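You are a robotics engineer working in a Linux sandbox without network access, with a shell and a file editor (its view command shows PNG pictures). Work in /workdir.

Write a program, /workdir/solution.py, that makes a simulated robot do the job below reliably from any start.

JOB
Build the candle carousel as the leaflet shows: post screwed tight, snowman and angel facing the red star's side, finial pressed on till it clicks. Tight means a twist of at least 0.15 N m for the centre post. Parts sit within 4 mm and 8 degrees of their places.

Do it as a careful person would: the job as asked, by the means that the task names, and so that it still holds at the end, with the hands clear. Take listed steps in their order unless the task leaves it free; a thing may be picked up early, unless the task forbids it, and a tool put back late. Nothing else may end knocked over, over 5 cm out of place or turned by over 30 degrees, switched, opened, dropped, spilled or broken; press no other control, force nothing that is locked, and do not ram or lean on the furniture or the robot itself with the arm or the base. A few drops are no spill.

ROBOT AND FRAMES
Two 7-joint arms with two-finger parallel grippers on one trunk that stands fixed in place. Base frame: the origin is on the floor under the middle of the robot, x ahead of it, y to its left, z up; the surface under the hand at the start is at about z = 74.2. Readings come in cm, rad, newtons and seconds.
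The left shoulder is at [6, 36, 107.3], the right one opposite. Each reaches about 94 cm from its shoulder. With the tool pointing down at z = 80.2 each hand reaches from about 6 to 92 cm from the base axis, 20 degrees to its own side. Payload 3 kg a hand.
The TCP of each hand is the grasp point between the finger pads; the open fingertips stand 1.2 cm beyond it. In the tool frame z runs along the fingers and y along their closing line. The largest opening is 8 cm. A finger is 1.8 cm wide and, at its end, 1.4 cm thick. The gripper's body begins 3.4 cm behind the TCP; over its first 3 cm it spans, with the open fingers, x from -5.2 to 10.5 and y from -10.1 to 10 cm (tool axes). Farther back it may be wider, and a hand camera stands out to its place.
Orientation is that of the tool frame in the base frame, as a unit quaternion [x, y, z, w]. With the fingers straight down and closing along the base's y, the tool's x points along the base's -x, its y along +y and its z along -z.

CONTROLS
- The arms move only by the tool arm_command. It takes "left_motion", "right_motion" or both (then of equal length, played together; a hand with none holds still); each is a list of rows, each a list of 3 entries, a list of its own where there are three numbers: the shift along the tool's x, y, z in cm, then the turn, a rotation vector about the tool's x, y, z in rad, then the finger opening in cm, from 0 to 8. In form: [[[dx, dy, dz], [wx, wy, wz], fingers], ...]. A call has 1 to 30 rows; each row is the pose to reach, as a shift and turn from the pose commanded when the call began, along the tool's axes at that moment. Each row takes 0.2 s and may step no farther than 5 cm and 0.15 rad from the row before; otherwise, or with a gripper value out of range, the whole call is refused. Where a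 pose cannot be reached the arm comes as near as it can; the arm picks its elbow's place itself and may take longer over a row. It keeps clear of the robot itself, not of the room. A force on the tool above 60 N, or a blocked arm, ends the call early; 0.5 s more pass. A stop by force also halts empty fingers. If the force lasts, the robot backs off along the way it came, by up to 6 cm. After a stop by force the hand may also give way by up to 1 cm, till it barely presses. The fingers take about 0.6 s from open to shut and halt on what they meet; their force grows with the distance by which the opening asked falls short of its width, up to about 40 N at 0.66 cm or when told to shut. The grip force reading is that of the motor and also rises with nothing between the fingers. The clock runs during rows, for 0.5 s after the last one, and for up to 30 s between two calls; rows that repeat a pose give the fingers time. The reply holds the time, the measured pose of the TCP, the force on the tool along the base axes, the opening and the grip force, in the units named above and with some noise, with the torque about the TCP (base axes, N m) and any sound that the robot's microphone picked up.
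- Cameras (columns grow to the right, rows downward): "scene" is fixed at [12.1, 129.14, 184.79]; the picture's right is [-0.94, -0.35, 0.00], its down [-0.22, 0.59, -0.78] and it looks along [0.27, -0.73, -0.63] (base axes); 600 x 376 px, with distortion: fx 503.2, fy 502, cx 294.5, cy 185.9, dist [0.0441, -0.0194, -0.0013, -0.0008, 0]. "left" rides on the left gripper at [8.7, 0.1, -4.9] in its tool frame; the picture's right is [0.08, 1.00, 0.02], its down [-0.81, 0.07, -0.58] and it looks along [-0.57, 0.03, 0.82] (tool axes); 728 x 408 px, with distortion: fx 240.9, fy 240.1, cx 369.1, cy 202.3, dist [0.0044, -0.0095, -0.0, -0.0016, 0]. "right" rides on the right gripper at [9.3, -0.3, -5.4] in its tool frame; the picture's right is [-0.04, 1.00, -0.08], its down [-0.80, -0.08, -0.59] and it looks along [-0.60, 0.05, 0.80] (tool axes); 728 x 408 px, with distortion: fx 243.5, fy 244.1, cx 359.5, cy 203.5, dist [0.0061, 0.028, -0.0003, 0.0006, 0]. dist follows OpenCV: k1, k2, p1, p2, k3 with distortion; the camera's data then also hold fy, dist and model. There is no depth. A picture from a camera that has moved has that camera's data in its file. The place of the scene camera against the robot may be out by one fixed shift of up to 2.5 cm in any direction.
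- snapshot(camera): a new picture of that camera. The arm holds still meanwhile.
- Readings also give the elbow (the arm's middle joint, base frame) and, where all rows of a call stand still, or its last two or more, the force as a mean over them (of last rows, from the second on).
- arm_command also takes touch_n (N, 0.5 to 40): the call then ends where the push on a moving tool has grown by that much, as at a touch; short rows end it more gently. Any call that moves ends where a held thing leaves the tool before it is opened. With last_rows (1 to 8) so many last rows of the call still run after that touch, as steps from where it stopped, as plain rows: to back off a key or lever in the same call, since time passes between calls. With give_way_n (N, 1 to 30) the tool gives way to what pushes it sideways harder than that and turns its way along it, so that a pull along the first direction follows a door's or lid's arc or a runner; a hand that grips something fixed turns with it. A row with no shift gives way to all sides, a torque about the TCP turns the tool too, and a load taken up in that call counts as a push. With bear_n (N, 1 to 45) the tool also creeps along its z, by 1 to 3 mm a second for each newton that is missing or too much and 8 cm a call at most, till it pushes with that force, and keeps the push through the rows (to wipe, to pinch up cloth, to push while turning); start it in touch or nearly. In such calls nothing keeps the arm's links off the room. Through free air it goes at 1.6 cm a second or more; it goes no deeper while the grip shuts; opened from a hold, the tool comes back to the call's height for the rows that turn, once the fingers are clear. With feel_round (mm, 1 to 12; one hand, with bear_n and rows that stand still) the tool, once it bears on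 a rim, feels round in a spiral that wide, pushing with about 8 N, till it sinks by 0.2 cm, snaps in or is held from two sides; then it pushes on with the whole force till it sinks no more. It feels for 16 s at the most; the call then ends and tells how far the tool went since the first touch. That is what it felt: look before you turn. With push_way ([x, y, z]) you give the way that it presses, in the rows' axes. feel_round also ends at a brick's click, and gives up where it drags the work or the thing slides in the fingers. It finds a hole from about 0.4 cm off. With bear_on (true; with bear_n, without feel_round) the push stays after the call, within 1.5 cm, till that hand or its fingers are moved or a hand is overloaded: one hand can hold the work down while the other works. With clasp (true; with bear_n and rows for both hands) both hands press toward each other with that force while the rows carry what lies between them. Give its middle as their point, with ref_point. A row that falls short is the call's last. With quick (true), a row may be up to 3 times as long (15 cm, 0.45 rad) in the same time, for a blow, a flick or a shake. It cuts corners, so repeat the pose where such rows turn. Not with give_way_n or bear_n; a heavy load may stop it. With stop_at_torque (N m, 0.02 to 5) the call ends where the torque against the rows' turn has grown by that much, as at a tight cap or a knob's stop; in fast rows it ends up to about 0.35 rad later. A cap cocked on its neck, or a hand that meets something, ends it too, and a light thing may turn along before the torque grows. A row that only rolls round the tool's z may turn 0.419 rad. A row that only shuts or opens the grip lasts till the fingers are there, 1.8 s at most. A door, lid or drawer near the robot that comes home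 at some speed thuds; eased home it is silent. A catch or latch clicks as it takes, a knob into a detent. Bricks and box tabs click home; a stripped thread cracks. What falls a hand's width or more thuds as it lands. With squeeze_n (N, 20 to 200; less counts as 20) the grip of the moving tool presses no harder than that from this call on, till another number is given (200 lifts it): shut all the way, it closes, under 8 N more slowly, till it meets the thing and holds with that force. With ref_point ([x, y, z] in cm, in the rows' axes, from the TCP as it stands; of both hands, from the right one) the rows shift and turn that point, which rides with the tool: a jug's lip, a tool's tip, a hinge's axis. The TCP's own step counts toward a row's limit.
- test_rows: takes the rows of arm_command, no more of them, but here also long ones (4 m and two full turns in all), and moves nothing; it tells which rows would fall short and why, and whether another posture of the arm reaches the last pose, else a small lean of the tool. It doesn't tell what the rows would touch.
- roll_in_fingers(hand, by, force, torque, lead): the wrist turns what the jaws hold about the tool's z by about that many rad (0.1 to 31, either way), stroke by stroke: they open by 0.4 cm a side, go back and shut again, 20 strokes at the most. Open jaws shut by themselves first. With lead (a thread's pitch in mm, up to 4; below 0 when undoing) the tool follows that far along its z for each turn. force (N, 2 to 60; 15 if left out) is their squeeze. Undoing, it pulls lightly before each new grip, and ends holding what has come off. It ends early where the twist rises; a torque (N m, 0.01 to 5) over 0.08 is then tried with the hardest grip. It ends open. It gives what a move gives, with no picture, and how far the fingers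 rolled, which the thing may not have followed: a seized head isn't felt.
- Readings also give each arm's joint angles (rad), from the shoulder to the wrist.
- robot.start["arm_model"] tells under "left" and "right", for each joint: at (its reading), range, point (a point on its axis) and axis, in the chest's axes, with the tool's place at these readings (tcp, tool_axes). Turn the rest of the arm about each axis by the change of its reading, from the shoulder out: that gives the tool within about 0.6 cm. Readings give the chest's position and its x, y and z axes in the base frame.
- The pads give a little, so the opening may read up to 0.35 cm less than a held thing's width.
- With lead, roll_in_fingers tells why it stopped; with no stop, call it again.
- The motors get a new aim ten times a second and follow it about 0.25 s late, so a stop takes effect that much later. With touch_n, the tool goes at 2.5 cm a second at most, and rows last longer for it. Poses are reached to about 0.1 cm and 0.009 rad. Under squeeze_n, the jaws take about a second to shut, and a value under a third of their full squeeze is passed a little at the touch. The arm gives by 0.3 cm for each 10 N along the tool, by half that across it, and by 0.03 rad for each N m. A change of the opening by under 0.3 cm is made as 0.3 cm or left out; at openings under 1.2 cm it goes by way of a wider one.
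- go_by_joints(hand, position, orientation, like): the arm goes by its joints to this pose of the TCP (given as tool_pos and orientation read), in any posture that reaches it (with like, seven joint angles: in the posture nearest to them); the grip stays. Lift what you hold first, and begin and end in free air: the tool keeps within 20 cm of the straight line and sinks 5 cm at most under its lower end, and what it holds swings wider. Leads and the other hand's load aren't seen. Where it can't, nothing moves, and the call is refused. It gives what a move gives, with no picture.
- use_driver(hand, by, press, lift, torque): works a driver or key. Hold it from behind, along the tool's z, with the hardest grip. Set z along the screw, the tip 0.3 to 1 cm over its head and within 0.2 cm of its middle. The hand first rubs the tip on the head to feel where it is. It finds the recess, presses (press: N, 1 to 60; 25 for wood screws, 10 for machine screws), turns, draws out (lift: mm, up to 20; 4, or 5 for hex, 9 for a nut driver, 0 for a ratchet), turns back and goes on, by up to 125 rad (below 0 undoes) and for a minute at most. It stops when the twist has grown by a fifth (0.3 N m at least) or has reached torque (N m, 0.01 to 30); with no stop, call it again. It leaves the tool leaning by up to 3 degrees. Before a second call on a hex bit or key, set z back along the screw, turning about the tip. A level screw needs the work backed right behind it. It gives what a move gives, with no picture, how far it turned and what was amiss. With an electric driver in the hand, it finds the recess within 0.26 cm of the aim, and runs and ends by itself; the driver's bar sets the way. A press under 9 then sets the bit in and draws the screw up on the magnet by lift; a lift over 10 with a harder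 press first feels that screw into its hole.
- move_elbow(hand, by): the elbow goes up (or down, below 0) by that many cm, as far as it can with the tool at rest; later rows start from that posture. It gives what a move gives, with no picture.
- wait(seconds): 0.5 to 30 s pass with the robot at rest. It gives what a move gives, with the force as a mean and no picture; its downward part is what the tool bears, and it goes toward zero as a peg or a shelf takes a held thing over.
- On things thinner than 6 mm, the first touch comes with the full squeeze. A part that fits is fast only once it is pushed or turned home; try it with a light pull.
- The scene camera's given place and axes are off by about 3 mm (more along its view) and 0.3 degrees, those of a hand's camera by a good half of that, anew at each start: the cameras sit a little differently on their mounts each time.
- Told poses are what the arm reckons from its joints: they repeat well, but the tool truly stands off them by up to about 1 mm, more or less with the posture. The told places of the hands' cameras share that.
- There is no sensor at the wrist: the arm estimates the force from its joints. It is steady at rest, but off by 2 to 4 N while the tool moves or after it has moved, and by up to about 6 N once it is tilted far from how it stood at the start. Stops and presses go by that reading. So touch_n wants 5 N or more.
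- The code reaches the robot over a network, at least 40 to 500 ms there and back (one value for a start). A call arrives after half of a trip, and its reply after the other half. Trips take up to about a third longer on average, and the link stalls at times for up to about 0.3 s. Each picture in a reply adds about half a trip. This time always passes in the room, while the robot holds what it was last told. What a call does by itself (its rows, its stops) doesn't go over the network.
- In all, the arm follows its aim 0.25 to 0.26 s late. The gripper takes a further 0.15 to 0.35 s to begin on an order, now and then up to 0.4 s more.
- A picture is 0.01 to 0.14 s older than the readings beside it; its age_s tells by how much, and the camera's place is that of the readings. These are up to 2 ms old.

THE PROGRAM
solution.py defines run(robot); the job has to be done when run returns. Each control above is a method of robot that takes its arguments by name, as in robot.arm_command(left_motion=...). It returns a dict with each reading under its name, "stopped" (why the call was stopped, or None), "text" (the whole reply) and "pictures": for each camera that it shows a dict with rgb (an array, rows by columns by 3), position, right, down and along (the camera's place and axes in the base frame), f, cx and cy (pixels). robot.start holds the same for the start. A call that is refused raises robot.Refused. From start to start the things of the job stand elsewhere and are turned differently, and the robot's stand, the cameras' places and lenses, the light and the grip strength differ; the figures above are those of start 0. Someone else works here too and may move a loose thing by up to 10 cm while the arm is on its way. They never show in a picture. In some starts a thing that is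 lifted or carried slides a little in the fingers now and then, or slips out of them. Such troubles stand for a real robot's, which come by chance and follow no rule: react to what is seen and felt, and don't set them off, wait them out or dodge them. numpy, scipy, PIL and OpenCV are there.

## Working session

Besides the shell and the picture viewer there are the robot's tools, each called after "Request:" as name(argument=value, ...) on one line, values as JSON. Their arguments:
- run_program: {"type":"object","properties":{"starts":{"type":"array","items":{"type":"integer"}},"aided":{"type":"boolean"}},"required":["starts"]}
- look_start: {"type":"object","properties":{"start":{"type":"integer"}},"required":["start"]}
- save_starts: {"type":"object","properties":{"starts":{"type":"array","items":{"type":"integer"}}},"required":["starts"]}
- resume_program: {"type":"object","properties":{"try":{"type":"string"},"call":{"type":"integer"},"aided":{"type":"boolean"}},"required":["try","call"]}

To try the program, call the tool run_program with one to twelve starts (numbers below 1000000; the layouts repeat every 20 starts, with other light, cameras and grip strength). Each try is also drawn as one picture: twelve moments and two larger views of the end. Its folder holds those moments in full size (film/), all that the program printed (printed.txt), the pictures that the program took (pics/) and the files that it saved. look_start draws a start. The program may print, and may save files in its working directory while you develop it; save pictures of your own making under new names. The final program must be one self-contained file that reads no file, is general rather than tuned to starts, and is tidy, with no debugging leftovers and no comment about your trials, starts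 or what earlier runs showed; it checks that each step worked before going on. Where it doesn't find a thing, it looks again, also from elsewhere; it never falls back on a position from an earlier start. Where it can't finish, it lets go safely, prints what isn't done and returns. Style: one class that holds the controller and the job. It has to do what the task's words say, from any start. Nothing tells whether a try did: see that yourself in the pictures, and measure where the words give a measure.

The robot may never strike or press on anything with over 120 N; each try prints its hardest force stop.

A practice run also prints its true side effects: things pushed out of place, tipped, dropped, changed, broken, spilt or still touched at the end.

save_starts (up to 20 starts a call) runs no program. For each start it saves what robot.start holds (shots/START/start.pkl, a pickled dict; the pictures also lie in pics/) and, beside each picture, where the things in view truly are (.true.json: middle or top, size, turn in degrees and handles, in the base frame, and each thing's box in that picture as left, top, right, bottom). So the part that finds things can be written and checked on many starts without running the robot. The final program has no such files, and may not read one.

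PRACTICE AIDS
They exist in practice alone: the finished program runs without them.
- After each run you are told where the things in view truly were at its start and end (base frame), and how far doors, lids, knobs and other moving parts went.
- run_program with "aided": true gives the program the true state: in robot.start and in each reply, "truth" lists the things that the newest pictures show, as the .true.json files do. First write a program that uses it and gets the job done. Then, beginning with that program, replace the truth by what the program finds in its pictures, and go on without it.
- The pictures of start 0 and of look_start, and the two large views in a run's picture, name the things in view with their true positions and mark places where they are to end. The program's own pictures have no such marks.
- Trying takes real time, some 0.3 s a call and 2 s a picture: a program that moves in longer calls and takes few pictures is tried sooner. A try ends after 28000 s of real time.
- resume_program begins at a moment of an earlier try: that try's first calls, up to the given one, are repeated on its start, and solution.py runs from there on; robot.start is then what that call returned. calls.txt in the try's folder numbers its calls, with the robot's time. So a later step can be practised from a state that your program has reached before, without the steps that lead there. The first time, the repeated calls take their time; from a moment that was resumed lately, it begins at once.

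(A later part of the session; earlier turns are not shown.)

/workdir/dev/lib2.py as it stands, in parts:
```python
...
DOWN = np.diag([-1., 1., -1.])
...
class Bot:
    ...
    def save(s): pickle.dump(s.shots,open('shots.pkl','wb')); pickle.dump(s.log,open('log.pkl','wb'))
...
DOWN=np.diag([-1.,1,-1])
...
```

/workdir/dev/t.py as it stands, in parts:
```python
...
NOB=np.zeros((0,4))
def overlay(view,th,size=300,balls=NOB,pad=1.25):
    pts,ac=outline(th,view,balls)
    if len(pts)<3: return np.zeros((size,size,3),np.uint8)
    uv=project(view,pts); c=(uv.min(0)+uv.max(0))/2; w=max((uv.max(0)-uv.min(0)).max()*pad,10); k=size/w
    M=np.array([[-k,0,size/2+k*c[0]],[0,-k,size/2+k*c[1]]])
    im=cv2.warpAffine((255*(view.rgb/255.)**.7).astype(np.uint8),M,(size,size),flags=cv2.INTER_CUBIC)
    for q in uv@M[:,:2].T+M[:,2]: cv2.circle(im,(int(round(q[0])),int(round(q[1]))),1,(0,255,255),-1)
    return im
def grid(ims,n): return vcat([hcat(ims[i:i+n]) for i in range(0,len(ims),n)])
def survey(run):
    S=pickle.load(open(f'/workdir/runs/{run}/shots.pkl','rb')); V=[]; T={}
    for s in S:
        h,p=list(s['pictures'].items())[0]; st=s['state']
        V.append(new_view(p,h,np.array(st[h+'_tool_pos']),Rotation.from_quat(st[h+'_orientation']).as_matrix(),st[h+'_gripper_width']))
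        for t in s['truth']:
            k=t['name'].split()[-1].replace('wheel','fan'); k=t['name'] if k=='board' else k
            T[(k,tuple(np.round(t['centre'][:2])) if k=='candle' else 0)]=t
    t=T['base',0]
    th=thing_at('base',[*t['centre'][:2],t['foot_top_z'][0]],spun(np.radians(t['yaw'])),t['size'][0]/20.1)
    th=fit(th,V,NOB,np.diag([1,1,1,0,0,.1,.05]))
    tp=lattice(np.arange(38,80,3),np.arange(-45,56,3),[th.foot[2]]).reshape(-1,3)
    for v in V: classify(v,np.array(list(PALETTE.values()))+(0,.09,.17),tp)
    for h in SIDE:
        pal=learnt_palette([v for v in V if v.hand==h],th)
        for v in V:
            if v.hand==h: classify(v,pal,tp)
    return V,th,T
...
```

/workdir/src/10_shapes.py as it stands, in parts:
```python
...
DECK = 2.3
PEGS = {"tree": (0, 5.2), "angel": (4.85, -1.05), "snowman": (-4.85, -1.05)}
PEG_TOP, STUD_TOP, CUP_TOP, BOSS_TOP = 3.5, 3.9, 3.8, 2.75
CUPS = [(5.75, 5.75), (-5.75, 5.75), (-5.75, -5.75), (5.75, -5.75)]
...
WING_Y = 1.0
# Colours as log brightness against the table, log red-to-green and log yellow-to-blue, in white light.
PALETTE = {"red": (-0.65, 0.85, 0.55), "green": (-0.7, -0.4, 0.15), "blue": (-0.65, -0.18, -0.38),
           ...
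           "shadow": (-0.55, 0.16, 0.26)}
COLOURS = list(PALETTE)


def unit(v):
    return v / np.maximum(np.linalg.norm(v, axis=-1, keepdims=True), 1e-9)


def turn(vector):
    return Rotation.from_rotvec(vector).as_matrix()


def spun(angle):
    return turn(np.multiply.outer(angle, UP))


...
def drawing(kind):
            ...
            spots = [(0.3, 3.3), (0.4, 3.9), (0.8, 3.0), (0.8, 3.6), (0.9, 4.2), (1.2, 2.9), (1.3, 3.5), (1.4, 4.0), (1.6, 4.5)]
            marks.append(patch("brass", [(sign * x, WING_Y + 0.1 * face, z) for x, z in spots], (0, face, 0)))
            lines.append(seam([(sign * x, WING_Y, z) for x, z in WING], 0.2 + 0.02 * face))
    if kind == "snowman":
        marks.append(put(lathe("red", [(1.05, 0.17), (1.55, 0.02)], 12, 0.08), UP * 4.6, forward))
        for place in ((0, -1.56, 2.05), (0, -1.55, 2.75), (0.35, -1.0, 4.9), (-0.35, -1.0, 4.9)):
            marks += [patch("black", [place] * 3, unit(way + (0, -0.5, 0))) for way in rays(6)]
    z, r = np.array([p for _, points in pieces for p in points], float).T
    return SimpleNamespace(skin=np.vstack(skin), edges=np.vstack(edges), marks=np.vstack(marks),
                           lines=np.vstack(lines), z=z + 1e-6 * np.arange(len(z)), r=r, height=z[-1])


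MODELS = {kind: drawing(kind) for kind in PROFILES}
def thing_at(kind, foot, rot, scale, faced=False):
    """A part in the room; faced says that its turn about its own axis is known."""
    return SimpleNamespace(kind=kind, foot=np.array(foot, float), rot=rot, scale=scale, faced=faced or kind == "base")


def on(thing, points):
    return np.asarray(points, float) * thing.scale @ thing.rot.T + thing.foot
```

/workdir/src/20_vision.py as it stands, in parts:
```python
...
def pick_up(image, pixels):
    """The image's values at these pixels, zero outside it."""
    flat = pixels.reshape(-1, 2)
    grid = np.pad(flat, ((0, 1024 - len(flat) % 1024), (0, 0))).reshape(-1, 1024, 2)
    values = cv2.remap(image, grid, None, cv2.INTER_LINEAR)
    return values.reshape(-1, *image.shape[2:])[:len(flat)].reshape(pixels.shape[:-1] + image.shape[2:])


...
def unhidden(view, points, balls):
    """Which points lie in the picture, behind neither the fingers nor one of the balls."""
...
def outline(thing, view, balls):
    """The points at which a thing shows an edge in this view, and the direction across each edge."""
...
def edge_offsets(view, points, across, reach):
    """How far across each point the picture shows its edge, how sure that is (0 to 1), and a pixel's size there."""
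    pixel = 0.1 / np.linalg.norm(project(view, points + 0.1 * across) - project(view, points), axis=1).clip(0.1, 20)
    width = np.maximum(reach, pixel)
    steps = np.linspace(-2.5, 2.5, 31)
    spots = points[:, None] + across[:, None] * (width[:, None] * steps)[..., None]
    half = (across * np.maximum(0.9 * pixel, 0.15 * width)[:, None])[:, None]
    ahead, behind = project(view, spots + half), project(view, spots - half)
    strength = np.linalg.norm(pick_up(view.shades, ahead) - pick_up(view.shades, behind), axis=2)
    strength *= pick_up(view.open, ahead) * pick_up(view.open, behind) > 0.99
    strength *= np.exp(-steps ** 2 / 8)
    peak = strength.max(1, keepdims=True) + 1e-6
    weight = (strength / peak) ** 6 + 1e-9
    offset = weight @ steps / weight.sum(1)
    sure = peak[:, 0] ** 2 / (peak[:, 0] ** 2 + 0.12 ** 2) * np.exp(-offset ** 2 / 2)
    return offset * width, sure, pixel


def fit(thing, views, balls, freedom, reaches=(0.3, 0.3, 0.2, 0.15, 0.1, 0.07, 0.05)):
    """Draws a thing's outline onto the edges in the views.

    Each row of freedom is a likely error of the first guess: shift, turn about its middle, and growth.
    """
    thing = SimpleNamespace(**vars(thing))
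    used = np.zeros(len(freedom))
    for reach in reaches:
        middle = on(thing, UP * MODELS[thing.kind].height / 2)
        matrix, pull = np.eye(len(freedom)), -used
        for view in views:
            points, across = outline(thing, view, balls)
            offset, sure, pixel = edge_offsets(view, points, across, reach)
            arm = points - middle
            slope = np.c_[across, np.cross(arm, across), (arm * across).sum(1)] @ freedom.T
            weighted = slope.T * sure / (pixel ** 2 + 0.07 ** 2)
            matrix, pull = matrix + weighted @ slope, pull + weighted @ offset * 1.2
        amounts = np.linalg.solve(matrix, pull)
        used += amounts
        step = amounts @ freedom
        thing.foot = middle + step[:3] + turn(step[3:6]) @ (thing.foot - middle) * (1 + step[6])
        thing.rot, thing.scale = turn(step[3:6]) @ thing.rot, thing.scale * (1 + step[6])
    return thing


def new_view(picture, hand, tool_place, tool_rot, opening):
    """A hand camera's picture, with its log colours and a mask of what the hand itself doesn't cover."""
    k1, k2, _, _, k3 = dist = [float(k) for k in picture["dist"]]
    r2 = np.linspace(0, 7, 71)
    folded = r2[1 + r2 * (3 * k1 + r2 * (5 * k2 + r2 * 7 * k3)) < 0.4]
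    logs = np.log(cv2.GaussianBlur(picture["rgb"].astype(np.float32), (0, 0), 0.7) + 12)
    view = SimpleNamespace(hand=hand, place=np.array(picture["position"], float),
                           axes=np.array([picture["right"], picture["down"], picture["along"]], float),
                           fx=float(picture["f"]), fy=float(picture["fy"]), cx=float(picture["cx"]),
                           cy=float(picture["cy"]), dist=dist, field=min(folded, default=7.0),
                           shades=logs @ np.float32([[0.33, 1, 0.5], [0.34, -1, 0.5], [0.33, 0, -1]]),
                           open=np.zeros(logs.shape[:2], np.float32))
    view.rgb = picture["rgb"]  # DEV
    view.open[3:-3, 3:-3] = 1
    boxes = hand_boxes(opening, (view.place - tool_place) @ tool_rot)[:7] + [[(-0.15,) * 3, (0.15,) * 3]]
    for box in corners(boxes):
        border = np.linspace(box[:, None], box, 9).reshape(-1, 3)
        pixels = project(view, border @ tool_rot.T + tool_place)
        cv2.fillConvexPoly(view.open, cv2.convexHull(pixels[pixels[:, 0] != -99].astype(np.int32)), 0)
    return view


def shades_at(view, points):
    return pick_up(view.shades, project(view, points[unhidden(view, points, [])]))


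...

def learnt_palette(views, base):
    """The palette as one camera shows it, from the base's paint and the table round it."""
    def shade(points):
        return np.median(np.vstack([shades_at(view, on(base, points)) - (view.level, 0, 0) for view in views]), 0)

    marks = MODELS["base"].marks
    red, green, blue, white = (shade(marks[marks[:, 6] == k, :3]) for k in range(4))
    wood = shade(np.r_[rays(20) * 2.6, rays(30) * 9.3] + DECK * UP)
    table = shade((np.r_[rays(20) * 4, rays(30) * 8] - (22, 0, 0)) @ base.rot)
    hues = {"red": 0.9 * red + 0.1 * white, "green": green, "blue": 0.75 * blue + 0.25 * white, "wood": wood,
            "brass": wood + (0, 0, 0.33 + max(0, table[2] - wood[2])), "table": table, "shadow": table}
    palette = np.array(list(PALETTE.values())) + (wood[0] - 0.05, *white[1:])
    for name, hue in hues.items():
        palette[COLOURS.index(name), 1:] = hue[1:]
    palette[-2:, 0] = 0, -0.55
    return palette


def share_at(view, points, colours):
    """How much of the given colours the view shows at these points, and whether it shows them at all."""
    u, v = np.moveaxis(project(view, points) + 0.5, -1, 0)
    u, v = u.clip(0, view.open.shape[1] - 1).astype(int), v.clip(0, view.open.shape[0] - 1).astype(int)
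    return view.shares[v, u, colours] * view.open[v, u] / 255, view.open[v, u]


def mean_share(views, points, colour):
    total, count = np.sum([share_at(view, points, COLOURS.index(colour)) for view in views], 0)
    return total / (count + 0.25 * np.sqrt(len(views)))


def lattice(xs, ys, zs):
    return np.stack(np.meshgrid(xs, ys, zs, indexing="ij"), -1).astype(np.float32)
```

```bash
cd /workdir && python - <<'E'
s=open('/workdir/src/10_shapes.py').read()
a=s.index('# Colours as'); b=s.index('COLOURS =')
s=s[:a]+'''# Colours as log brightness against the table, log red over green and log yellow over blue.
PALETTE = {"red": (-0.65, 0.9, 0.7), "green": (-0.65, -0.28, 0.3), "blue": (-0.6, -0.11, -0.25),
           "white": (0.15, 0.12, 0.21), "black": (-1.25, 0.12, 0.17), "brass": (-0.4, 0.33, 1.0),
           "wood": (-0.1, 0.3, 0.6), "board": (-0.5, 0.04, 0.09), "table": (0, 0.26, 0.44),
           "shadow": (-0.55, 0.26, 0.44)}
'''+s[b:]
s=s.replace('''COLOURS = list(PALETTE)
''','''COLOURS = list(PALETTE)
# The colour by which a part is first spotted, and its height on the part.
KEYS = {"post": ("red", 11.5), "tree": ("green", 2.8), "angel": ("blue", 2.0), "snowman": ("white", 2.5),
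        "candle": ("red", 3.4), "fan": ("red", 1.9), "finial": ("brass", 1.4)}
''')
s=s.replace('''    return SimpleNamespace(skin=np.vstack(skin),''','''    painted = [rows for rows in (marks[1:] if kind == "base" else skin) if COLOURS[int(rows[0, 6])] != "wood"]
    paint = [rows[(np.arange(90 // len(painted)) * 0.618 % 1 * len(rows)).astype(int)] for rows in painted]
    return SimpleNamespace(paint=np.vstack(paint), skin=np.vstack(skin),''')
s+='''

def balls_of(thing, step=0.7):
    """Balls (x, y, z, radius) that fill a part."""
    model = MODELS[thing.kind]
    z = np.linspace(0.5, model.height - 0.4, round(model.height / step))
    rows = np.c_[np.outer(z, UP), np.interp(z, model.z, model.r)]
    if thing.kind == "base":
        rows = np.array([(*cup, CUP_TOP - 0.7, 1.35) for cup in CUPS] + [(0, 0, BOSS_TOP - 0.6, 1.4)]
                        + [(*peg, PEG_TOP - 0.3, 0.4) for peg in PEGS.values()] + [(0, 0, STUD_TOP - 0.3, 0.45)])
    if thing.kind == "fan":
        rows = np.r_[rows, np.c_[np.r_[rays(20) * 6.9, rays(12) * 4.3] + 0.7 * UP, np.full(32, 1.4)]]
    if thing.kind == "angel":
        tips = np.array([(x * sign, WING_Y, z) for x, z in ((1.5, 4.4), (1.1, 3.2)) for sign in (1, -1)])
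        rows = np.r_[rows, np.c_[tips, np.full(4, 0.65)] if thing.faced else [(0, 0, 4.3, 2.1)]]
    return np.c_[on(thing, rows[:, :3]), rows[:, 3] * thing.scale]


def all_balls(things):
    return np.vstack([np.zeros((0, 4))] + [balls_of(thing) for thing in things])


def screens(things):
    """Balls for what these things hide from a camera."""
    return all_balls([thing for thing in things if thing.kind != "base"])


def ball_gaps(points, balls):
    return (np.linalg.norm(points[..., None, :] - balls[:, :3], axis=-1) - balls[:, 3]).min(-1, initial=99)


def middle_of(thing):
    return on(thing, UP * MODELS[thing.kind].height / 2)


def stands(thing):
    return thing.rot[2, 2] > 0.95
'''
open('/workdir/src/10_shapes.py','w').write(s)
s=open('/workdir/src/20_vision.py').read()
s=s.replace("middle = on(thing, UP * MODELS[thing.kind].height / 2)","middle = middle_of(thing)")
a=s.index('def learnt_palette'); b=s.index('def share_at')
s=s[:a]+'''def learnt_palette(views, base):
    """The palette as one camera shows it, from the base's paint and the table and boards round it."""
    def shades(points):
        return np.vstack([shades_at(view, points) - (view.level, 0, 0) for view in views])

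    marks, palette = MODELS["base"].marks, np.array(list(PALETTE.values()))
    red, green, blue, white = (np.median(shades(on(base, marks[marks[:, 6] == k, :3])), 0) for k in range(4))
    wood = np.median(shades(on(base, np.r_[rays(20) * 2.6, rays(30) * 9.3] + DECK * UP)), 0)
    table = np.median(shades(base.foot + lattice(range(-30, -14, 2), range(-40, 40, 2), [0]).reshape(-1, 3)), 0)
    beside = shades(base.foot + lattice(range(-14, 8), range(-36, 36), [0.9]).reshape(-1, 3))
    board = np.array([-0.5, white[1] - 0.05, white[2] - 0.09])
    board = np.median(np.r_[[board], beside[(np.abs(beside - board) < (0.4, 0.1, 0.13)).all(1)]], 0)
    palette += board - PALETTE["board"]
    hues = {"red": 0.9 * red + 0.1 * white, "green": green, "blue": 0.8 * blue + 0.2 * white, "wood": wood,
            "brass": wood + (0, 0, 0.33 + max(0, table[2] - wood[2])), "table": table, "shadow": table}
    for name, hue in hues.items():
        palette[COLOURS.index(name), 1:] = hue[1:]
    palette[-2:, 0] = 0, -0.55
    return palette


'''+s[b:]
s=s.replace('''def mean_share(views, points, colour):
    total, count = np.sum([share_at(view, points, COLOURS.index(colour)) for view in views], 0)
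    return total / (count + 0.25 * np.sqrt(len(views)))
''','''def mean_share(views, points, *colours):
    """How much of these colours the views show at each point, on average."""
    total, count = 0, 0.25 * np.sqrt(len(views))
    for view in views:
        share, seen = share_at(view, points[..., None, :], [COLOURS.index(colour) for colour in colours])
        total, count = total + share.sum(-1), count + seen[..., 0]
    return total / count
''')
s+='''

def paint_match(kind, feet, rots, scale, views):
    """For each pose, how much of the part's paint the views show where it would be."""
    paint = MODELS[kind].paint
    points = (rots @ paint[:, :3].T).transpose(0, 2, 1) * np.reshape(scale, (-1, 1, 1)) + feet[:, None]
    total, count = 0, 1e-6
    for view in views:
        eye = np.einsum("nj,njk->nk", unit(view.place - points.mean(1)), rots)
        facing = (eye @ paint[:, 3:6].T + 0.1).clip(0, 0.5)
        facing /= facing.sum(1, keepdims=True) + 3
        share, seen = share_at(view, points, paint[:, 6].astype(int))
        total, count = total + (share * facing).sum(1), count + ((seen + 0.05) * facing).sum(1)
    return total / count


def edge_match(thing, views, balls):
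    """The share of a thing's outline that lies on an edge in the views."""
    sure = np.concatenate([edge_offsets(view, *outline(thing, view, balls), 0.06)[1] for view in views])
    return sure.sum() / (len(sure) + 20)


def climb(score, starts, spread, rounds=6, count=80):
    """The parameters with the best score, by random steps that shrink, and that score."""
    random, pool = np.random.default_rng(0), np.array(starts, float)
    for k in range(rounds + 1):
        scores = score(pool)
        best = pool[np.argsort(-scores)[:8]]
        steps = random.normal(size=(count, len(spread))) * spread * 0.7 ** k
        pool = np.r_[best, best[random.integers(len(best), size=count)] + steps]
    return best[0], scores.max()


def peaks(values, points, count, least, apart):
    values, points, found = values.ravel(), points.reshape(-1, 3), []
    values, points = values[values > least], points[values > least]
    while len(values) and len(found) < count:
        found.append(points[values.argmax()].astype(float))
        far = np.linalg.norm((points - found[-1]) * (1, 1, 0.4), axis=1) > apart
        values, points = values[far], points[far]
    return found


def find_base(views, heights, scale=None):
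    """The base by its coloured discs and its star, or None."""
    def score(poses):
        return paint_match("base", poses[:, :3], spun(poses[:, 3]), poses[:, 4].clip(0.88, 1.12), views)

    loose = scale is None
    points = lattice(np.arange(25, 95, 0.6), np.arange(-45, 50, 0.6), np.add(heights, DECK))
    blue = ndimage.uniform_filter(mean_share(views, points, "blue"), (3, 3, 1))
    yaws = np.radians(np.arange(0, 360, 8))
    starts = [np.c_[seed - spun(yaws) @ (*PEGS["angel"], DECK), yaws, np.full(len(yaws), scale or 1)]
              for seed in peaks(blue - ndimage.uniform_filter(blue, (13, 13, 1)), points, 12, 0.1, 1.2)]
    if not starts:
        return None
    pose, match = climb(score, np.vstack(starts), [0.5, 0.5, 0.4 * loose, 0.08, 0.03 * loose], 8, 200)
    if match < 0.35:
        return None
    base = thing_at("base", pose[:3], spun(pose[3]), pose[4])
    freedom = np.diag([1, 1, loose, 0, 0, 0.1, 0.05 * loose])
    return fit(base, views, [], freedom, (0.5, 0.5, 0.4, 0.3, 0.3, 0.2, 0.2, 0.1, 0.1))


def freedom_of(thing, shift, tilt, spin=0.0):
    """Likely errors of a part's pose, for fit."""
    turns = np.c_[np.zeros((3, 3)), thing.rot.T * [[tilt], [tilt], [spin]], np.zeros(3)]
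    return np.r_[np.eye(7)[:3] * shift, turns]


def reversed_part(thing):
    key = UP * KEYS[thing.kind][1]
    return thing_at(thing.kind, on(thing, 2 * key), thing.rot @ DOWN, thing.scale)


def rated(thing, views, balls):
    """Marks a part with how well the views bear it out, from 0 to 1."""
    thing.paint = paint_match(thing.kind, thing.foot[None], thing.rot[None], thing.scale, views)[0]
    thing.match = edge_match(thing, views, balls) * min(1, thing.paint / 0.6) ** 0.5
    return thing


def part_near(kind, seed, views, balls, scale, table):
    """The pose of a part, standing or lying with its key colour near the seed, that fits the views best."""
    model, key = MODELS[kind], KEYS[kind][1] * scale

    def poses(rows):
        rots = turn(rows[:, 3:] @ np.eye(3)[:2])
        return rows[:, :3] - rots[:, :, 2] * key, rots

    def score(rows):
        feet, rots = poses(rows)
        rise = rots[:, 2, 2:]
        low = feet[:, 2] + scale * (model.z * rise - model.r * np.sqrt(1.001 - rise ** 2)).min(1) - table
        return paint_match(kind, feet, rots, scale, views) - 0.3 * np.abs(low - low.clip(-0.1, 3))

    upright = [(*seed[:2], table + ground * scale + key, 0, 0) for ground in (0, 0.9, DECK)]
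    lying = [(*(seed + way * slide), -way[1] * tilt, way[0] * tilt)
             for way in rays(20) for slide in (-1.2, 0, 1.2) for tilt in (1.15, 1.57, 2.0)]
    guesses = []
    for starts, tilt in ((upright, 0), (lying, 0.15)):
        row, match = climb(score, starts, [0.35, 0.35, 0.35, tilt, tilt], 5, 50)
        if match > 0.25:
            feet, rots = poses(row[None])
            guess = thing_at(kind, feet[0], rots[0], scale)
            guesses += [(guess, tilt), (reversed_part(guess), tilt)] if tilt else [(guess, 0.01)]
    found = [rated(fit(guess, views, balls, freedom_of(guess, 0.5, tilt)), views, balls) for guess, tilt in guesses]
    return max(found, key=lambda thing: thing.match + 0.02 * stands(thing), default=None)


def best_views(views, point, count=5):
    showing = [view for view in views if unhidden(view, point[None], [])[0]]
    return sorted(showing, key=lambda view: np.linalg.norm(view.place - point) / view.fx)[:count]


def find_parts(kind, count, views, known, scale, table, area=((25, 92), (-55, 68))):
    """Up to so many parts of a kind in the area, apart from the known things; the surest first."""
    levels = np.r_[1.0:8:1.0, 11.5 * scale + np.array([0, 1, 2.7])] if kind == "post" else np.r_[0.8:KEYS[kind][1] + 3.2:0.9]
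    points = lattice(np.arange(*area[0], 0.55), np.arange(*area[1], 0.55), table + levels)
    share = ndimage.uniform_filter(mean_share(views, points, KEYS[kind][0]), (2, 2, 1))
    values = share - 0.8 * ndimage.uniform_filter(share, (15, 15, 1))
    if kind == "snowman":
        values = np.sqrt(values.clip(0) * ndimage.maximum_filter(mean_share(views, points + 0.9 * UP, "black"), (17, 17, 11)))
    taken, balls = all_balls([thing for thing in known if thing.kind != "fan"]), screens(known)
    values[(values > 0.12) & (share < 0.25)] = 0
    values[values > 0.12] *= ball_gaps(points[values > 0.12], taken) > 0.3
    found = []
    for seed in peaks(values, points, count + 4, max(0.12, 0.4 * values.max()), 2.0):
        found.append(part_near(kind, seed, best_views(views, seed), balls, scale, table))
    DEBUG[:] = found  # DEV
    chosen = []
    for thing in sorted(filter(None, found), key=lambda thing: -thing.match):
        if thing.match > 0.4 and np.median(ball_gaps(balls_of(thing)[:, :3], np.r_[taken, all_balls(chosen)])) > 0.2:
            chosen.append(thing)
    return chosen[:count]


DEBUG = []  # DEV
'''
open('/workdir/src/20_vision.py','w').write(s)
E
cat > /tmp/a.py <<'E'
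exec(open('/workdir/dev/t.py').read())
np.set_printoptions(precision=2)
for st in (20,22,25,28,33,37):
    V,b,T=survey(f'011_start{st}')
    t0=time.time(); fb=find_base([V[1],V[6]],[73.3,74.2,75.1]); print(st,'base',fb.foot-b.foot,fb.scale-b.scale,time.time()-t0)
    known=[b]
    for k in KEYS:
        t0=time.time(); F=find_parts(k,4 if k=='candle' else 1,V,known,b.scale,b.foot[2]); known+=F
        o='  %-7s %.1fs'%(k,time.time()-t0)
        for f in F:
            t=min((t for (n,_),t in T.items() if n==k),key=lambda t:np.linalg.norm(t['centre']-middle_of(f)))
            o+=' [e%.2f t%d/%d m%.2f p%.2f]'%(np.linalg.norm(t['centre']-middle_of(f)),np.degrees(np.arccos(f.rot[2,2].clip(-1,1))),t['tilt'],f.match,f.paint)
        print(o,' others',[(round(float(f.match),2)) for f in DEBUG if f and all(np.linalg.norm(middle_of(f)-middle_of(g))>1 for g in F)])
E
time python /tmp/a.py
```

```text
20 base [-0.02 -0.08  0.14] -0.0059275568479452145 0.09678983688354492
  post    0.7s [e0.19 t0/0 m0.71 p0.76]  others [0.16, 0.28]
  tree    0.8s [e0.12 t1/0 m0.68 p0.69]  others [0.24]
  angel   0.8s [e1.15 t98/93 m0.53 p0.48]  others [0.43, 0.52]
  snowman 0.9s [e0.13 t0/0 m0.45 p0.33]  others [0.26]
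  candle  1.4s [e0.18 t1/0 m0.74 p0.68] [e0.07 t1/0 m0.73 p0.68] [e0.17 t0/0 m0.68 p0.51] [e1.02 t0/0 m0.67 p0.56]  others [0.56, 0.36, 0.55, 0.52]
  fan     0.8s [e0.37 t0/0 m0.61 p0.85]  others [0.2, 0.32, 0.44, 0.35]
  finial  0.8s [e0.24 t63/85 m0.69 p0.51]  others [0.59, 0.68, 0.61, 0.6]
22 base [-0.22 -0.11  0.09] -0.00597339950986342 0.0955209732055664
  post    0.5s  others [0.25, 0.37]
  tree    0.9s [e0.29 t0/0 m0.68 p0.73]  others [0.25]
  angel   0.9s [e0.26 t68/68 m0.74 p0.58]  others [0.42, 0.53, 0.54]
  snowman 0.9s [e0.10 t1/0 m0.43 p0.27]  others [0.3, 0.1, 0.14]
  candle  1.4s [e0.34 t2/0 m0.79 p0.65] [e0.55 t0/0 m0.74 p0.65] [e0.28 t0/0 m0.74 p0.65] [e0.22 t0/0 m0.73 p0.55]  others [0.39, 0.57, 0.56]
  fan     0.8s [e0.27 t52/0 m0.63 p0.91]  others [0.21, 0.42, 0.44]
  finial  0.8s [e0.47 t0/85 m0.71 p0.58]  others [0.67, 0.48, 0.71, 0.71]
25 base [-0.04 -0.24  0.03] -0.004935706158887498 0.0905466079711914
  post    0.6s [e0.23 t0/0 m0.68 p0.72]  others [0.22]
  tree    0.9s [e0.16 t0/0 m0.69 p0.59]  others [0.25, 0.18]
  angel   0.7s [e0.20 t1/0 m0.51 p0.37]  others [0.39, 0.47]
  snowman 1.2s [e0.19 t68/67 m0.57 p0.47]  others [0.29]
  candle  1.5s [e0.14 t0/0 m0.72 p0.58] [e0.30 t0/0 m0.72 p0.62] [e0.23 t0/0 m0.71 p0.68] [e48.75 t38/0 m0.57 p0.61]  others [0.41, 0.49, 0.55]
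  fan     0.8s [e0.43 t54/0 m0.61 p0.89]  others [0.27, 0.44, 0.33, 0.32]
  finial  0.8s [e0.56 t39/85 m0.59 p0.46]  others [0.65, 0.59, 0.65, 0.66]
28 base [-0.25  0.02  0.23] -0.005385851847458545 0.09630155563354492
  post    0.5s  others [0.3, 0.23]
  tree    1.0s [e0.36 t0/0 m0.72 p0.68]  others [0.24, 0.23]
  angel   0.4s [e0.06 t0/0 m0.55 p0.35]  others [0.45]
  snowman 1.0s [e0.03 t0/0 m0.51 p0.39]  others [0.33, 0.27]
  candle  1.4s [e0.40 t1/0 m0.82 p0.70] [e0.11 t0/0 m0.81 p0.81] [e0.19 t2/0 m0.80 p0.79] [e0.46 t1/0 m0.76 p0.75]  others [0.37, 0.49, 0.53, 0.54]
  fan     0.8s [e1.18 t0/0 m0.59 p0.65]  others [0.31, 0.39, 0.47, 0.47]
  finial  0.7s [e0.20 t75/85 m0.70 p0.62]  others [0.68, 0.66, 0.68, 0.22]
33 base [-0.02 -0.42 -0.2 ] 0.0019743946928978406 0.10089969635009766
  post    0.4s  others [0.15]
  tree    1.0s [e0.37 t2/0 m0.49 p0.54]  others [0.23, 0.18]
  angel   0.9s [e0.42 t2/0 m0.54 p0.52]  others [0.38]
  snowman 1.0s [e0.48 t1/0 m0.40 p0.32]  others [0.18, 0.19, 0.14]
  candle  1.6s [e0.37 t1/0 m0.63 p0.61] [e0.60 t0/0 m0.60 p0.65] [e0.45 t2/0 m0.56 p0.67] [e44.93 t151/0 m0.54 p0.58]  others [0.36, 0.51]
  fan     0.9s [e0.55 t0/0 m0.59 p0.86]  others [0.21, 0.39, 0.38, 0.4]
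  finial  0.8s [e0.22 t25/85 m0.74 p0.85]  others [0.57, 0.57, 0.43]
37 base [-0.48 -0.16  0.51] -0.010345921580974804 0.11225533485412598
  post    0.8s [e0.26 t0/0 m0.56 p0.58]  others [0.19, 0.2]
  tree    0.9s [e0.37 t100/99 m0.70 p0.57]  others [0.22]
  angel   0.4s [e0.36 t0/0 m0.58 p0.38]  others [0.33]
  snowman 1.0s [e0.30 t0/0 m0.46 p0.33]  others [0.2]
  candle  1.6s [e0.41 t0/0 m0.78 p0.73] [e0.34 t0/0 m0.78 p0.74] [e0.32 t0/0 m0.77 p0.64] [e0.29 t0/0 m0.75 p0.72]  others [0.55, 0.24, 0.59, 0.43]
  fan     0.9s [e0.26 t0/0 m0.55 p0.91]  others [0.22, 0.38, 0.3]
  finial  0.8s [e0.26 t0/125 m0.60 p0.60]  others [0.61, 0.67, 0.52, 0.47]
real	0m44.976s
user	0m44.150s
sys	0m0.624s
```

```bash
cd /workdir && python - <<'E'
s=open('/workdir/src/20_vision.py').read()
s=s.replace('''    strength = np.linalg.norm(pick_up(view.shades, ahead) - pick_up(view.shades, behind), axis=2)
''','''    front, back = pick_up(view.tones, ahead), pick_up(view.tones, behind)
    strength = np.linalg.norm(front - back, axis=2) / ((front + back)[..., 0].mean(1, keepdims=True) / 2 + 12)
''')
s=s.replace('''    logs = np.log(cv2.GaussianBlur(picture["rgb"].astype(np.float32), (0, 0), 0.7) + 12)
''','''    smooth = cv2.GaussianBlur(picture["rgb"].astype(np.float32), (0, 0), 0.7)
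    opponents = np.float32([[0.33, 1, 0.5], [0.34, -1, 0.5], [0.33, 0, -1]])
''').replace('''shades=logs @ np.float32([[0.33, 1, 0.5], [0.34, -1, 0.5], [0.33, 0, -1]]),
                           open=np.zeros(logs.shape[:2], np.float32))''','''tones=smooth @ opponents, shades=np.log(smooth + 12) @ opponents,
                           open=np.zeros(smooth.shape[:2], np.float32))''')
a=s.index('def paint_match'); b=s.index('def edge_match')
s=s[:a]+'''def paint_match(kind, feet, rots, scale, views):
    """For each pose, how much of the part's paint the views show where it would be, less what shows beside it."""
    paint = MODELS[kind].paint
    colours = paint[:, 6].astype(int)
    points = (rots @ paint[:, :3].T).transpose(0, 2, 1) * np.reshape(scale, (-1, 1, 1)) + feet[:, None]
    beside = points + 0.45 * (rots @ paint[:, 3:6].T).transpose(0, 2, 1)
    total, count = 0, 1e-6
    for view in views:
        cosine = np.einsum("nj,njk->nk", unit(view.place - points.mean(1)), rots) @ paint[:, 3:6].T
        facing, grazing = (cosine - 0.1).clip(0, 0.4), (0.45 - np.abs(cosine)).clip(0)
        facing /= facing.sum(1, keepdims=True) + 3
        share, seen = share_at(view, points, colours)
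        total, count = total + (share * facing).sum(1), count + ((seen + 0.05) * facing).sum(1)
        if kind != "base":
            spill = (share_at(view, beside, colours)[0] * grazing).sum(1) / (grazing.sum(1) + 0.1)
            total = total - 0.7 * spill * facing.sum(1)
    return total / count


'''+s[b:]
s=s.replace('''def new_view(''','''def remount(view, error):
    """Corrects a view for its camera's mounting error: a shift and a turn in the camera's own axes."""
    view.place = view.place + error[:3] @ view.axes
    view.axes = turn(error[3:]).T @ view.axes


def calibrate(base, views):
    """Fits the base and both cameras' mounting errors to the views; returns the base and the errors."""
    spread = np.r_[1, 1, 1, 0.1, 0.05, np.tile([0.12, 0.12, 0.2, 0.0025, 0.0025, 0.0025], 2)]
    errors = np.zeros((2, 6))
    for reach in (0.3, 0.3, 0.2, 0.2, 0.15, 0.1, 0.1, 0.07, 0.07, 0.07):
        matrix, pull = np.diag(6 / spread ** 2), -6 * np.r_[np.zeros(5), errors.ravel()] / spread ** 2
        for view in views:
            view, k = SimpleNamespace(**vars(view)), list(SIDE).index(view.hand)
            remount(view, errors[k])
            points, across = outline(base, view, [])
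            offset, sure, pixel = edge_offsets(view, points, across, reach)
            arm, slope = points - base.foot, np.zeros((len(points), 17))
            slope[:, :5] = np.c_[across, np.cross(arm, across)[:, 2], (arm * across).sum(1)]
            slope[:, 5 + 6 * k:11 + 6 * k] = -np.c_[across @ view.axes.T, np.cross(points - view.place, across) @ view.axes.T]
            weighted = slope.T * sure / (pixel ** 2 + 0.07 ** 2)
            matrix, pull = matrix + weighted @ slope, pull + weighted @ offset * 1.2
        step = np.linalg.solve(matrix, pull)
        base = thing_at("base", base.foot + step[:3], spun(step[3]) @ base.rot, base.scale * (1 + step[4]))
        errors += step[5:].reshape(2, 6)
    return base, dict(zip(SIDE, errors))


def new_view(''')
s=s.replace('''    levels = np.r_[1.0:8:1.0, 11.5 * scale + np.array([0, 1, 2.7])] if kind == "post" else np.r_[0.8:KEYS[kind][1] + 3.2:0.9]
    points = lattice(np.arange(*area[0], 0.55), np.arange(*area[1], 0.55), table + levels)
    share = ndimage.uniform_filter(mean_share(views, points, KEYS[kind][0]), (2, 2, 1))
''','''    levels = np.r_[1.2, 2.2, 3.2, KEYS[kind][1] + np.array([0, 0.9, 2.5])] * scale
    points = lattice(np.arange(*area[0], 0.5), np.arange(*area[1], 0.5), table + levels)
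    blur = np.interp(KEYS[kind][1], MODELS[kind].z, MODELS[kind].r) * 1.2
    share = ndimage.gaussian_filter(mean_share(views, points, KEYS[kind][0]), (blur, blur, 0))
''').replace("mean_share(views, points + 0.9 * UP, \"black\"), (17, 17, 11))","mean_share(views, points + (0, 0, 1.3), \"black\"), (19, 19, 11))")
s=s.replace("    values[(values > 0.12) & (share < 0.25)] = 0\n","").replace("count + 4, max(0.12, 0.4 * values.max()), 2.0","2 * count + 3, max(0.12, 0.4 * values.max()), 2.2")
s=s.replace("min(1, thing.paint / 0.6) ** 0.5","np.clip(thing.paint / 0.6, 0, 1.3) ** 0.5").replace("if match > 0.25:","if match > 0.15:")
open('/workdir/src/20_vision.py','w').write(s)
s=open('/workdir/dev/t.py').read()
s=s.replace("    th=fit(th,V,NOB,np.diag([1,1,1,0,0,.1,.05]))\n","    th,E=calibrate(th,V)\n    for v in V: remount(v,E[v.hand])\n    if talk: print(run,th.foot-[*t['centre'][:2],t['foot_top_z'][0]],round(th.scale*20/t['size'][0],3),*[e*[1,1,1,57,57,57] for e in E.values()])\n").replace("def survey(run)","def survey(run,talk=True)")
open('/workdir/dev/t.py','w').write(s)
s=open('/tmp/a.py').read()
s=s.replace("for st in","ims=[]\nfor st in").replace("            o+=","            if k in('finial','angel','snowman'): ims+=[overlay(v,f,160) for v in best_views(V,middle_of(f),4)]\n            o+=").replace("print(st,'base',fb.foot-b.foot,fb.scale-b.scale,time.time()-t0)","")+"save('/tmp/a.png',grid(ims,12))\n"
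open('/workdir/dev/tsurvey.py','w').write(s)
E
time python dev/tsurvey.py
```

```text
011_start20 [-0.08  0.01  0.14] 0.992 [ 0.06 -0.02  0.12  0.01 -0.01  0.02] [-0.02  0.   -0.15  0.01 -0.03 -0.06]
  post    0.7s [e0.10 t0/0 m0.83 p0.77]  others [0.31, 0.12]
  tree    0.9s [e0.06 t0/0 m0.74 p0.68]  others [0.37]
  angel   0.7s [e0.26 t94/93 m0.49 p0.35]  others [0.28]
  snowman 1.1s  others [0.4, 0.19, 0.16, 0.15, 0.13]
  candle  1.8s [e0.09 t0/0 m0.85 p0.67] [e0.09 t0/0 m0.83 p0.57] [e0.14 t0/0 m0.82 p0.64] [e0.09 t1/0 m0.81 p0.65]  others [0.39, 0.31, 0.43, 0.44, 0.35]
  fan     1.0s [e0.46 t0/0 m0.71 p0.82]  others [0.21, 0.36, 0.37]
  finial  0.9s [e0.87 t133/85 m0.63 p0.52]  others [0.6, 0.59, 0.58, 0.65]
011_start22 [-0.01 -0.    0.03] 0.999 [ 0.02  0.05  0.03 -0.13  0.03 -0.12] [ 0.04  0.02  0.11 -0.04  0.07 -0.14]
  post    0.8s [e0.08 t0/0 m0.80 p0.69]  others [0.3, 0.17, 0.1]
  tree    0.7s [e0.07 t0/0 m0.74 p0.69]  others [0.33]
  angel   0.7s [e0.93 t94/68 m0.48 p0.48]  others [0.3, 0.43]
  snowman 1.2s  others [0.39, 0.25, 0.15, 0.08, 0.18]
  candle  1.8s [e0.09 t0/0 m0.90 p0.69] [e0.27 t0/0 m0.87 p0.67] [e0.23 t0/0 m0.86 p0.63] [e0.06 t0/0 m0.86 p0.67]  others [0.45, 0.23, 0.39, 0.37]
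  fan     1.0s [e0.15 t0/0 m0.76 p0.82]  others [0.22, 0.43, 0.37]
  finial  1.0s [e0.45 t107/85 m0.53 p0.57]  others [0.56, 0.63, 0.62, 0.68]
011_start25 [-0.    0.01 -0.  ] 0.991 [ 0.03  0.07 -0.06 -0.04  0.1  -0.13] [ 0.1  -0.05  0.08  0.06  0.17 -0.12]
  post    0.8s [e0.09 t0/0 m0.82 p0.77]  others [0.27, 0.17]
  tree    0.5s [e0.05 t0/0 m0.71 p0.54]  others [0.31]
  angel   0.5s [e0.21 t0/0 m0.53 p0.35]  others [0.26]
  snowman 1.4s [e0.23 t67/67 m0.58 p0.39]  others [0.24, 0.08, 0.16]
  candle  2.1s [e0.18 t0/0 m0.91 p0.76] [e0.15 t0/0 m0.89 p0.68] [e0.17 t0/0 m0.88 p0.65] [e0.05 t0/0 m0.79 p0.66]  others [0.49, 0.41, 0.42, 0.29, 0.46, 0.24]
  fan     1.0s [e0.12 t0/0 m0.78 p0.81]  others [0.19, 0.4, 0.46]
  finial  0.9s [e0.85 t126/85 m0.48 p0.41]  others [0.56, 0.61, 0.65, 0.61]
011_start28 [-0.01 -0.    0.11] 0.99 [-0.06  0.02  0.3   0.02  0.01 -0.06] [-0.04  0.13 -0.    0.04 -0.05 -0.1 ]
  post    1.1s [e0.27 t0/0 m0.76 p0.71]  others [0.28, 0.32, 0.11, 0.33]
  tree    0.5s [e0.08 t0/0 m0.76 p0.66]  others [0.23]
  angel   0.3s  others [0.3]
  snowman 1.2s [e0.15 t0/0 m0.42 p0.25]  others [0.18, 0.13, 0.14]
  candle  1.8s [e0.05 t1/0 m0.99 p0.88] [e0.10 t0/0 m0.98 p0.75] [e1.91 t0/0 m0.87 p0.76] [e0.16 t1/0 m0.86 p0.71]  others [0.44, 0.42, 0.67, 0.64, 0.57, 0.46, 0.63]
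  fan     0.9s [e1.32 t0/0 m0.69 p0.76]  others [0.3, 0.47, 0.43, 0.53]
  finial  0.9s [e0.94 t0/85 m0.59 p0.45]  others [0.68, 0.55, 0.62, 0.6]
011_start33 [-0.07 -0.03 -0.07] 0.991 [ 0.07 -0.1   0.04 -0.05  0.12  0.  ] [ 0.17  0.05 -0.16 -0.06  0.25 -0.  ]
  post    0.9s [e0.05 t0/0 m0.83 p0.73]  others [0.22, 0.09, 0.11, 0.16]
  tree    0.7s [e0.18 t0/0 m0.69 p0.54]  others [0.28]
  angel   0.9s [e0.27 t0/0 m0.68 p0.53]  others [0.27]
  snowman 1.3s [e0.29 t0/0 m0.40 p0.24]  others [0.12, 0.13, 0.11, 0.22]
  candle  1.8s [e0.24 t0/0 m0.96 p0.76] [e0.34 t1/0 m0.94 p0.75] [e0.33 t0/0 m0.92 p0.71] [e0.25 t0/0 m0.92 p0.77]  others [0.5, 0.31, 0.23, 0.4]
  fan     0.9s [e0.11 t0/0 m0.82 p0.87]  others [0.2, 0.39, 0.4]
  finial  0.9s [e0.63 t62/85 m0.80 p0.80]  others [0.64, 0.54, 0.59, 0.48]
011_start37 [-0.08 -0.06  0.16] 0.995 [ 0.09  0.12  0.27 -0.07  0.15  0.01] [-0.01  0.09  0.13 -0.11 -0.01 -0.08]
  post    0.9s [e0.21 t0/0 m0.61 p0.49]  others [0.24, 0.11, 0.13, 0.17]
  tree    1.0s [e0.18 t99/99 m0.70 p0.59]  others [0.2, 0.42]
  angel   0.5s [e0.08 t0/0 m0.60 p0.36]  others [0.28]
  snowman 1.2s [e0.10 t0/0 m0.40 p0.24]  others [0.13, 0.11, 0.14, 0.08]
  candle  2.0s [e0.04 t0/0 m0.96 p0.76] [e0.06 t0/0 m0.93 p0.73] [e0.17 t0/0 m0.88 p0.74] [e0.07 t0/0 m0.87 p0.65]  others [0.59, 0.26, 0.38, 0.39, 0.47, 0.2, 0.35]
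  fan     0.9s [e0.38 t0/0 m0.74 p0.87]  others [0.2, 0.39, 0.3]
  finial  0.9s [e0.18 t121/125 m0.80 p0.80]  others [0.61, 0.57, 0.59, 0.48]
real	0m52.064s
user	0m51.343s
sys	0m0.599s
```

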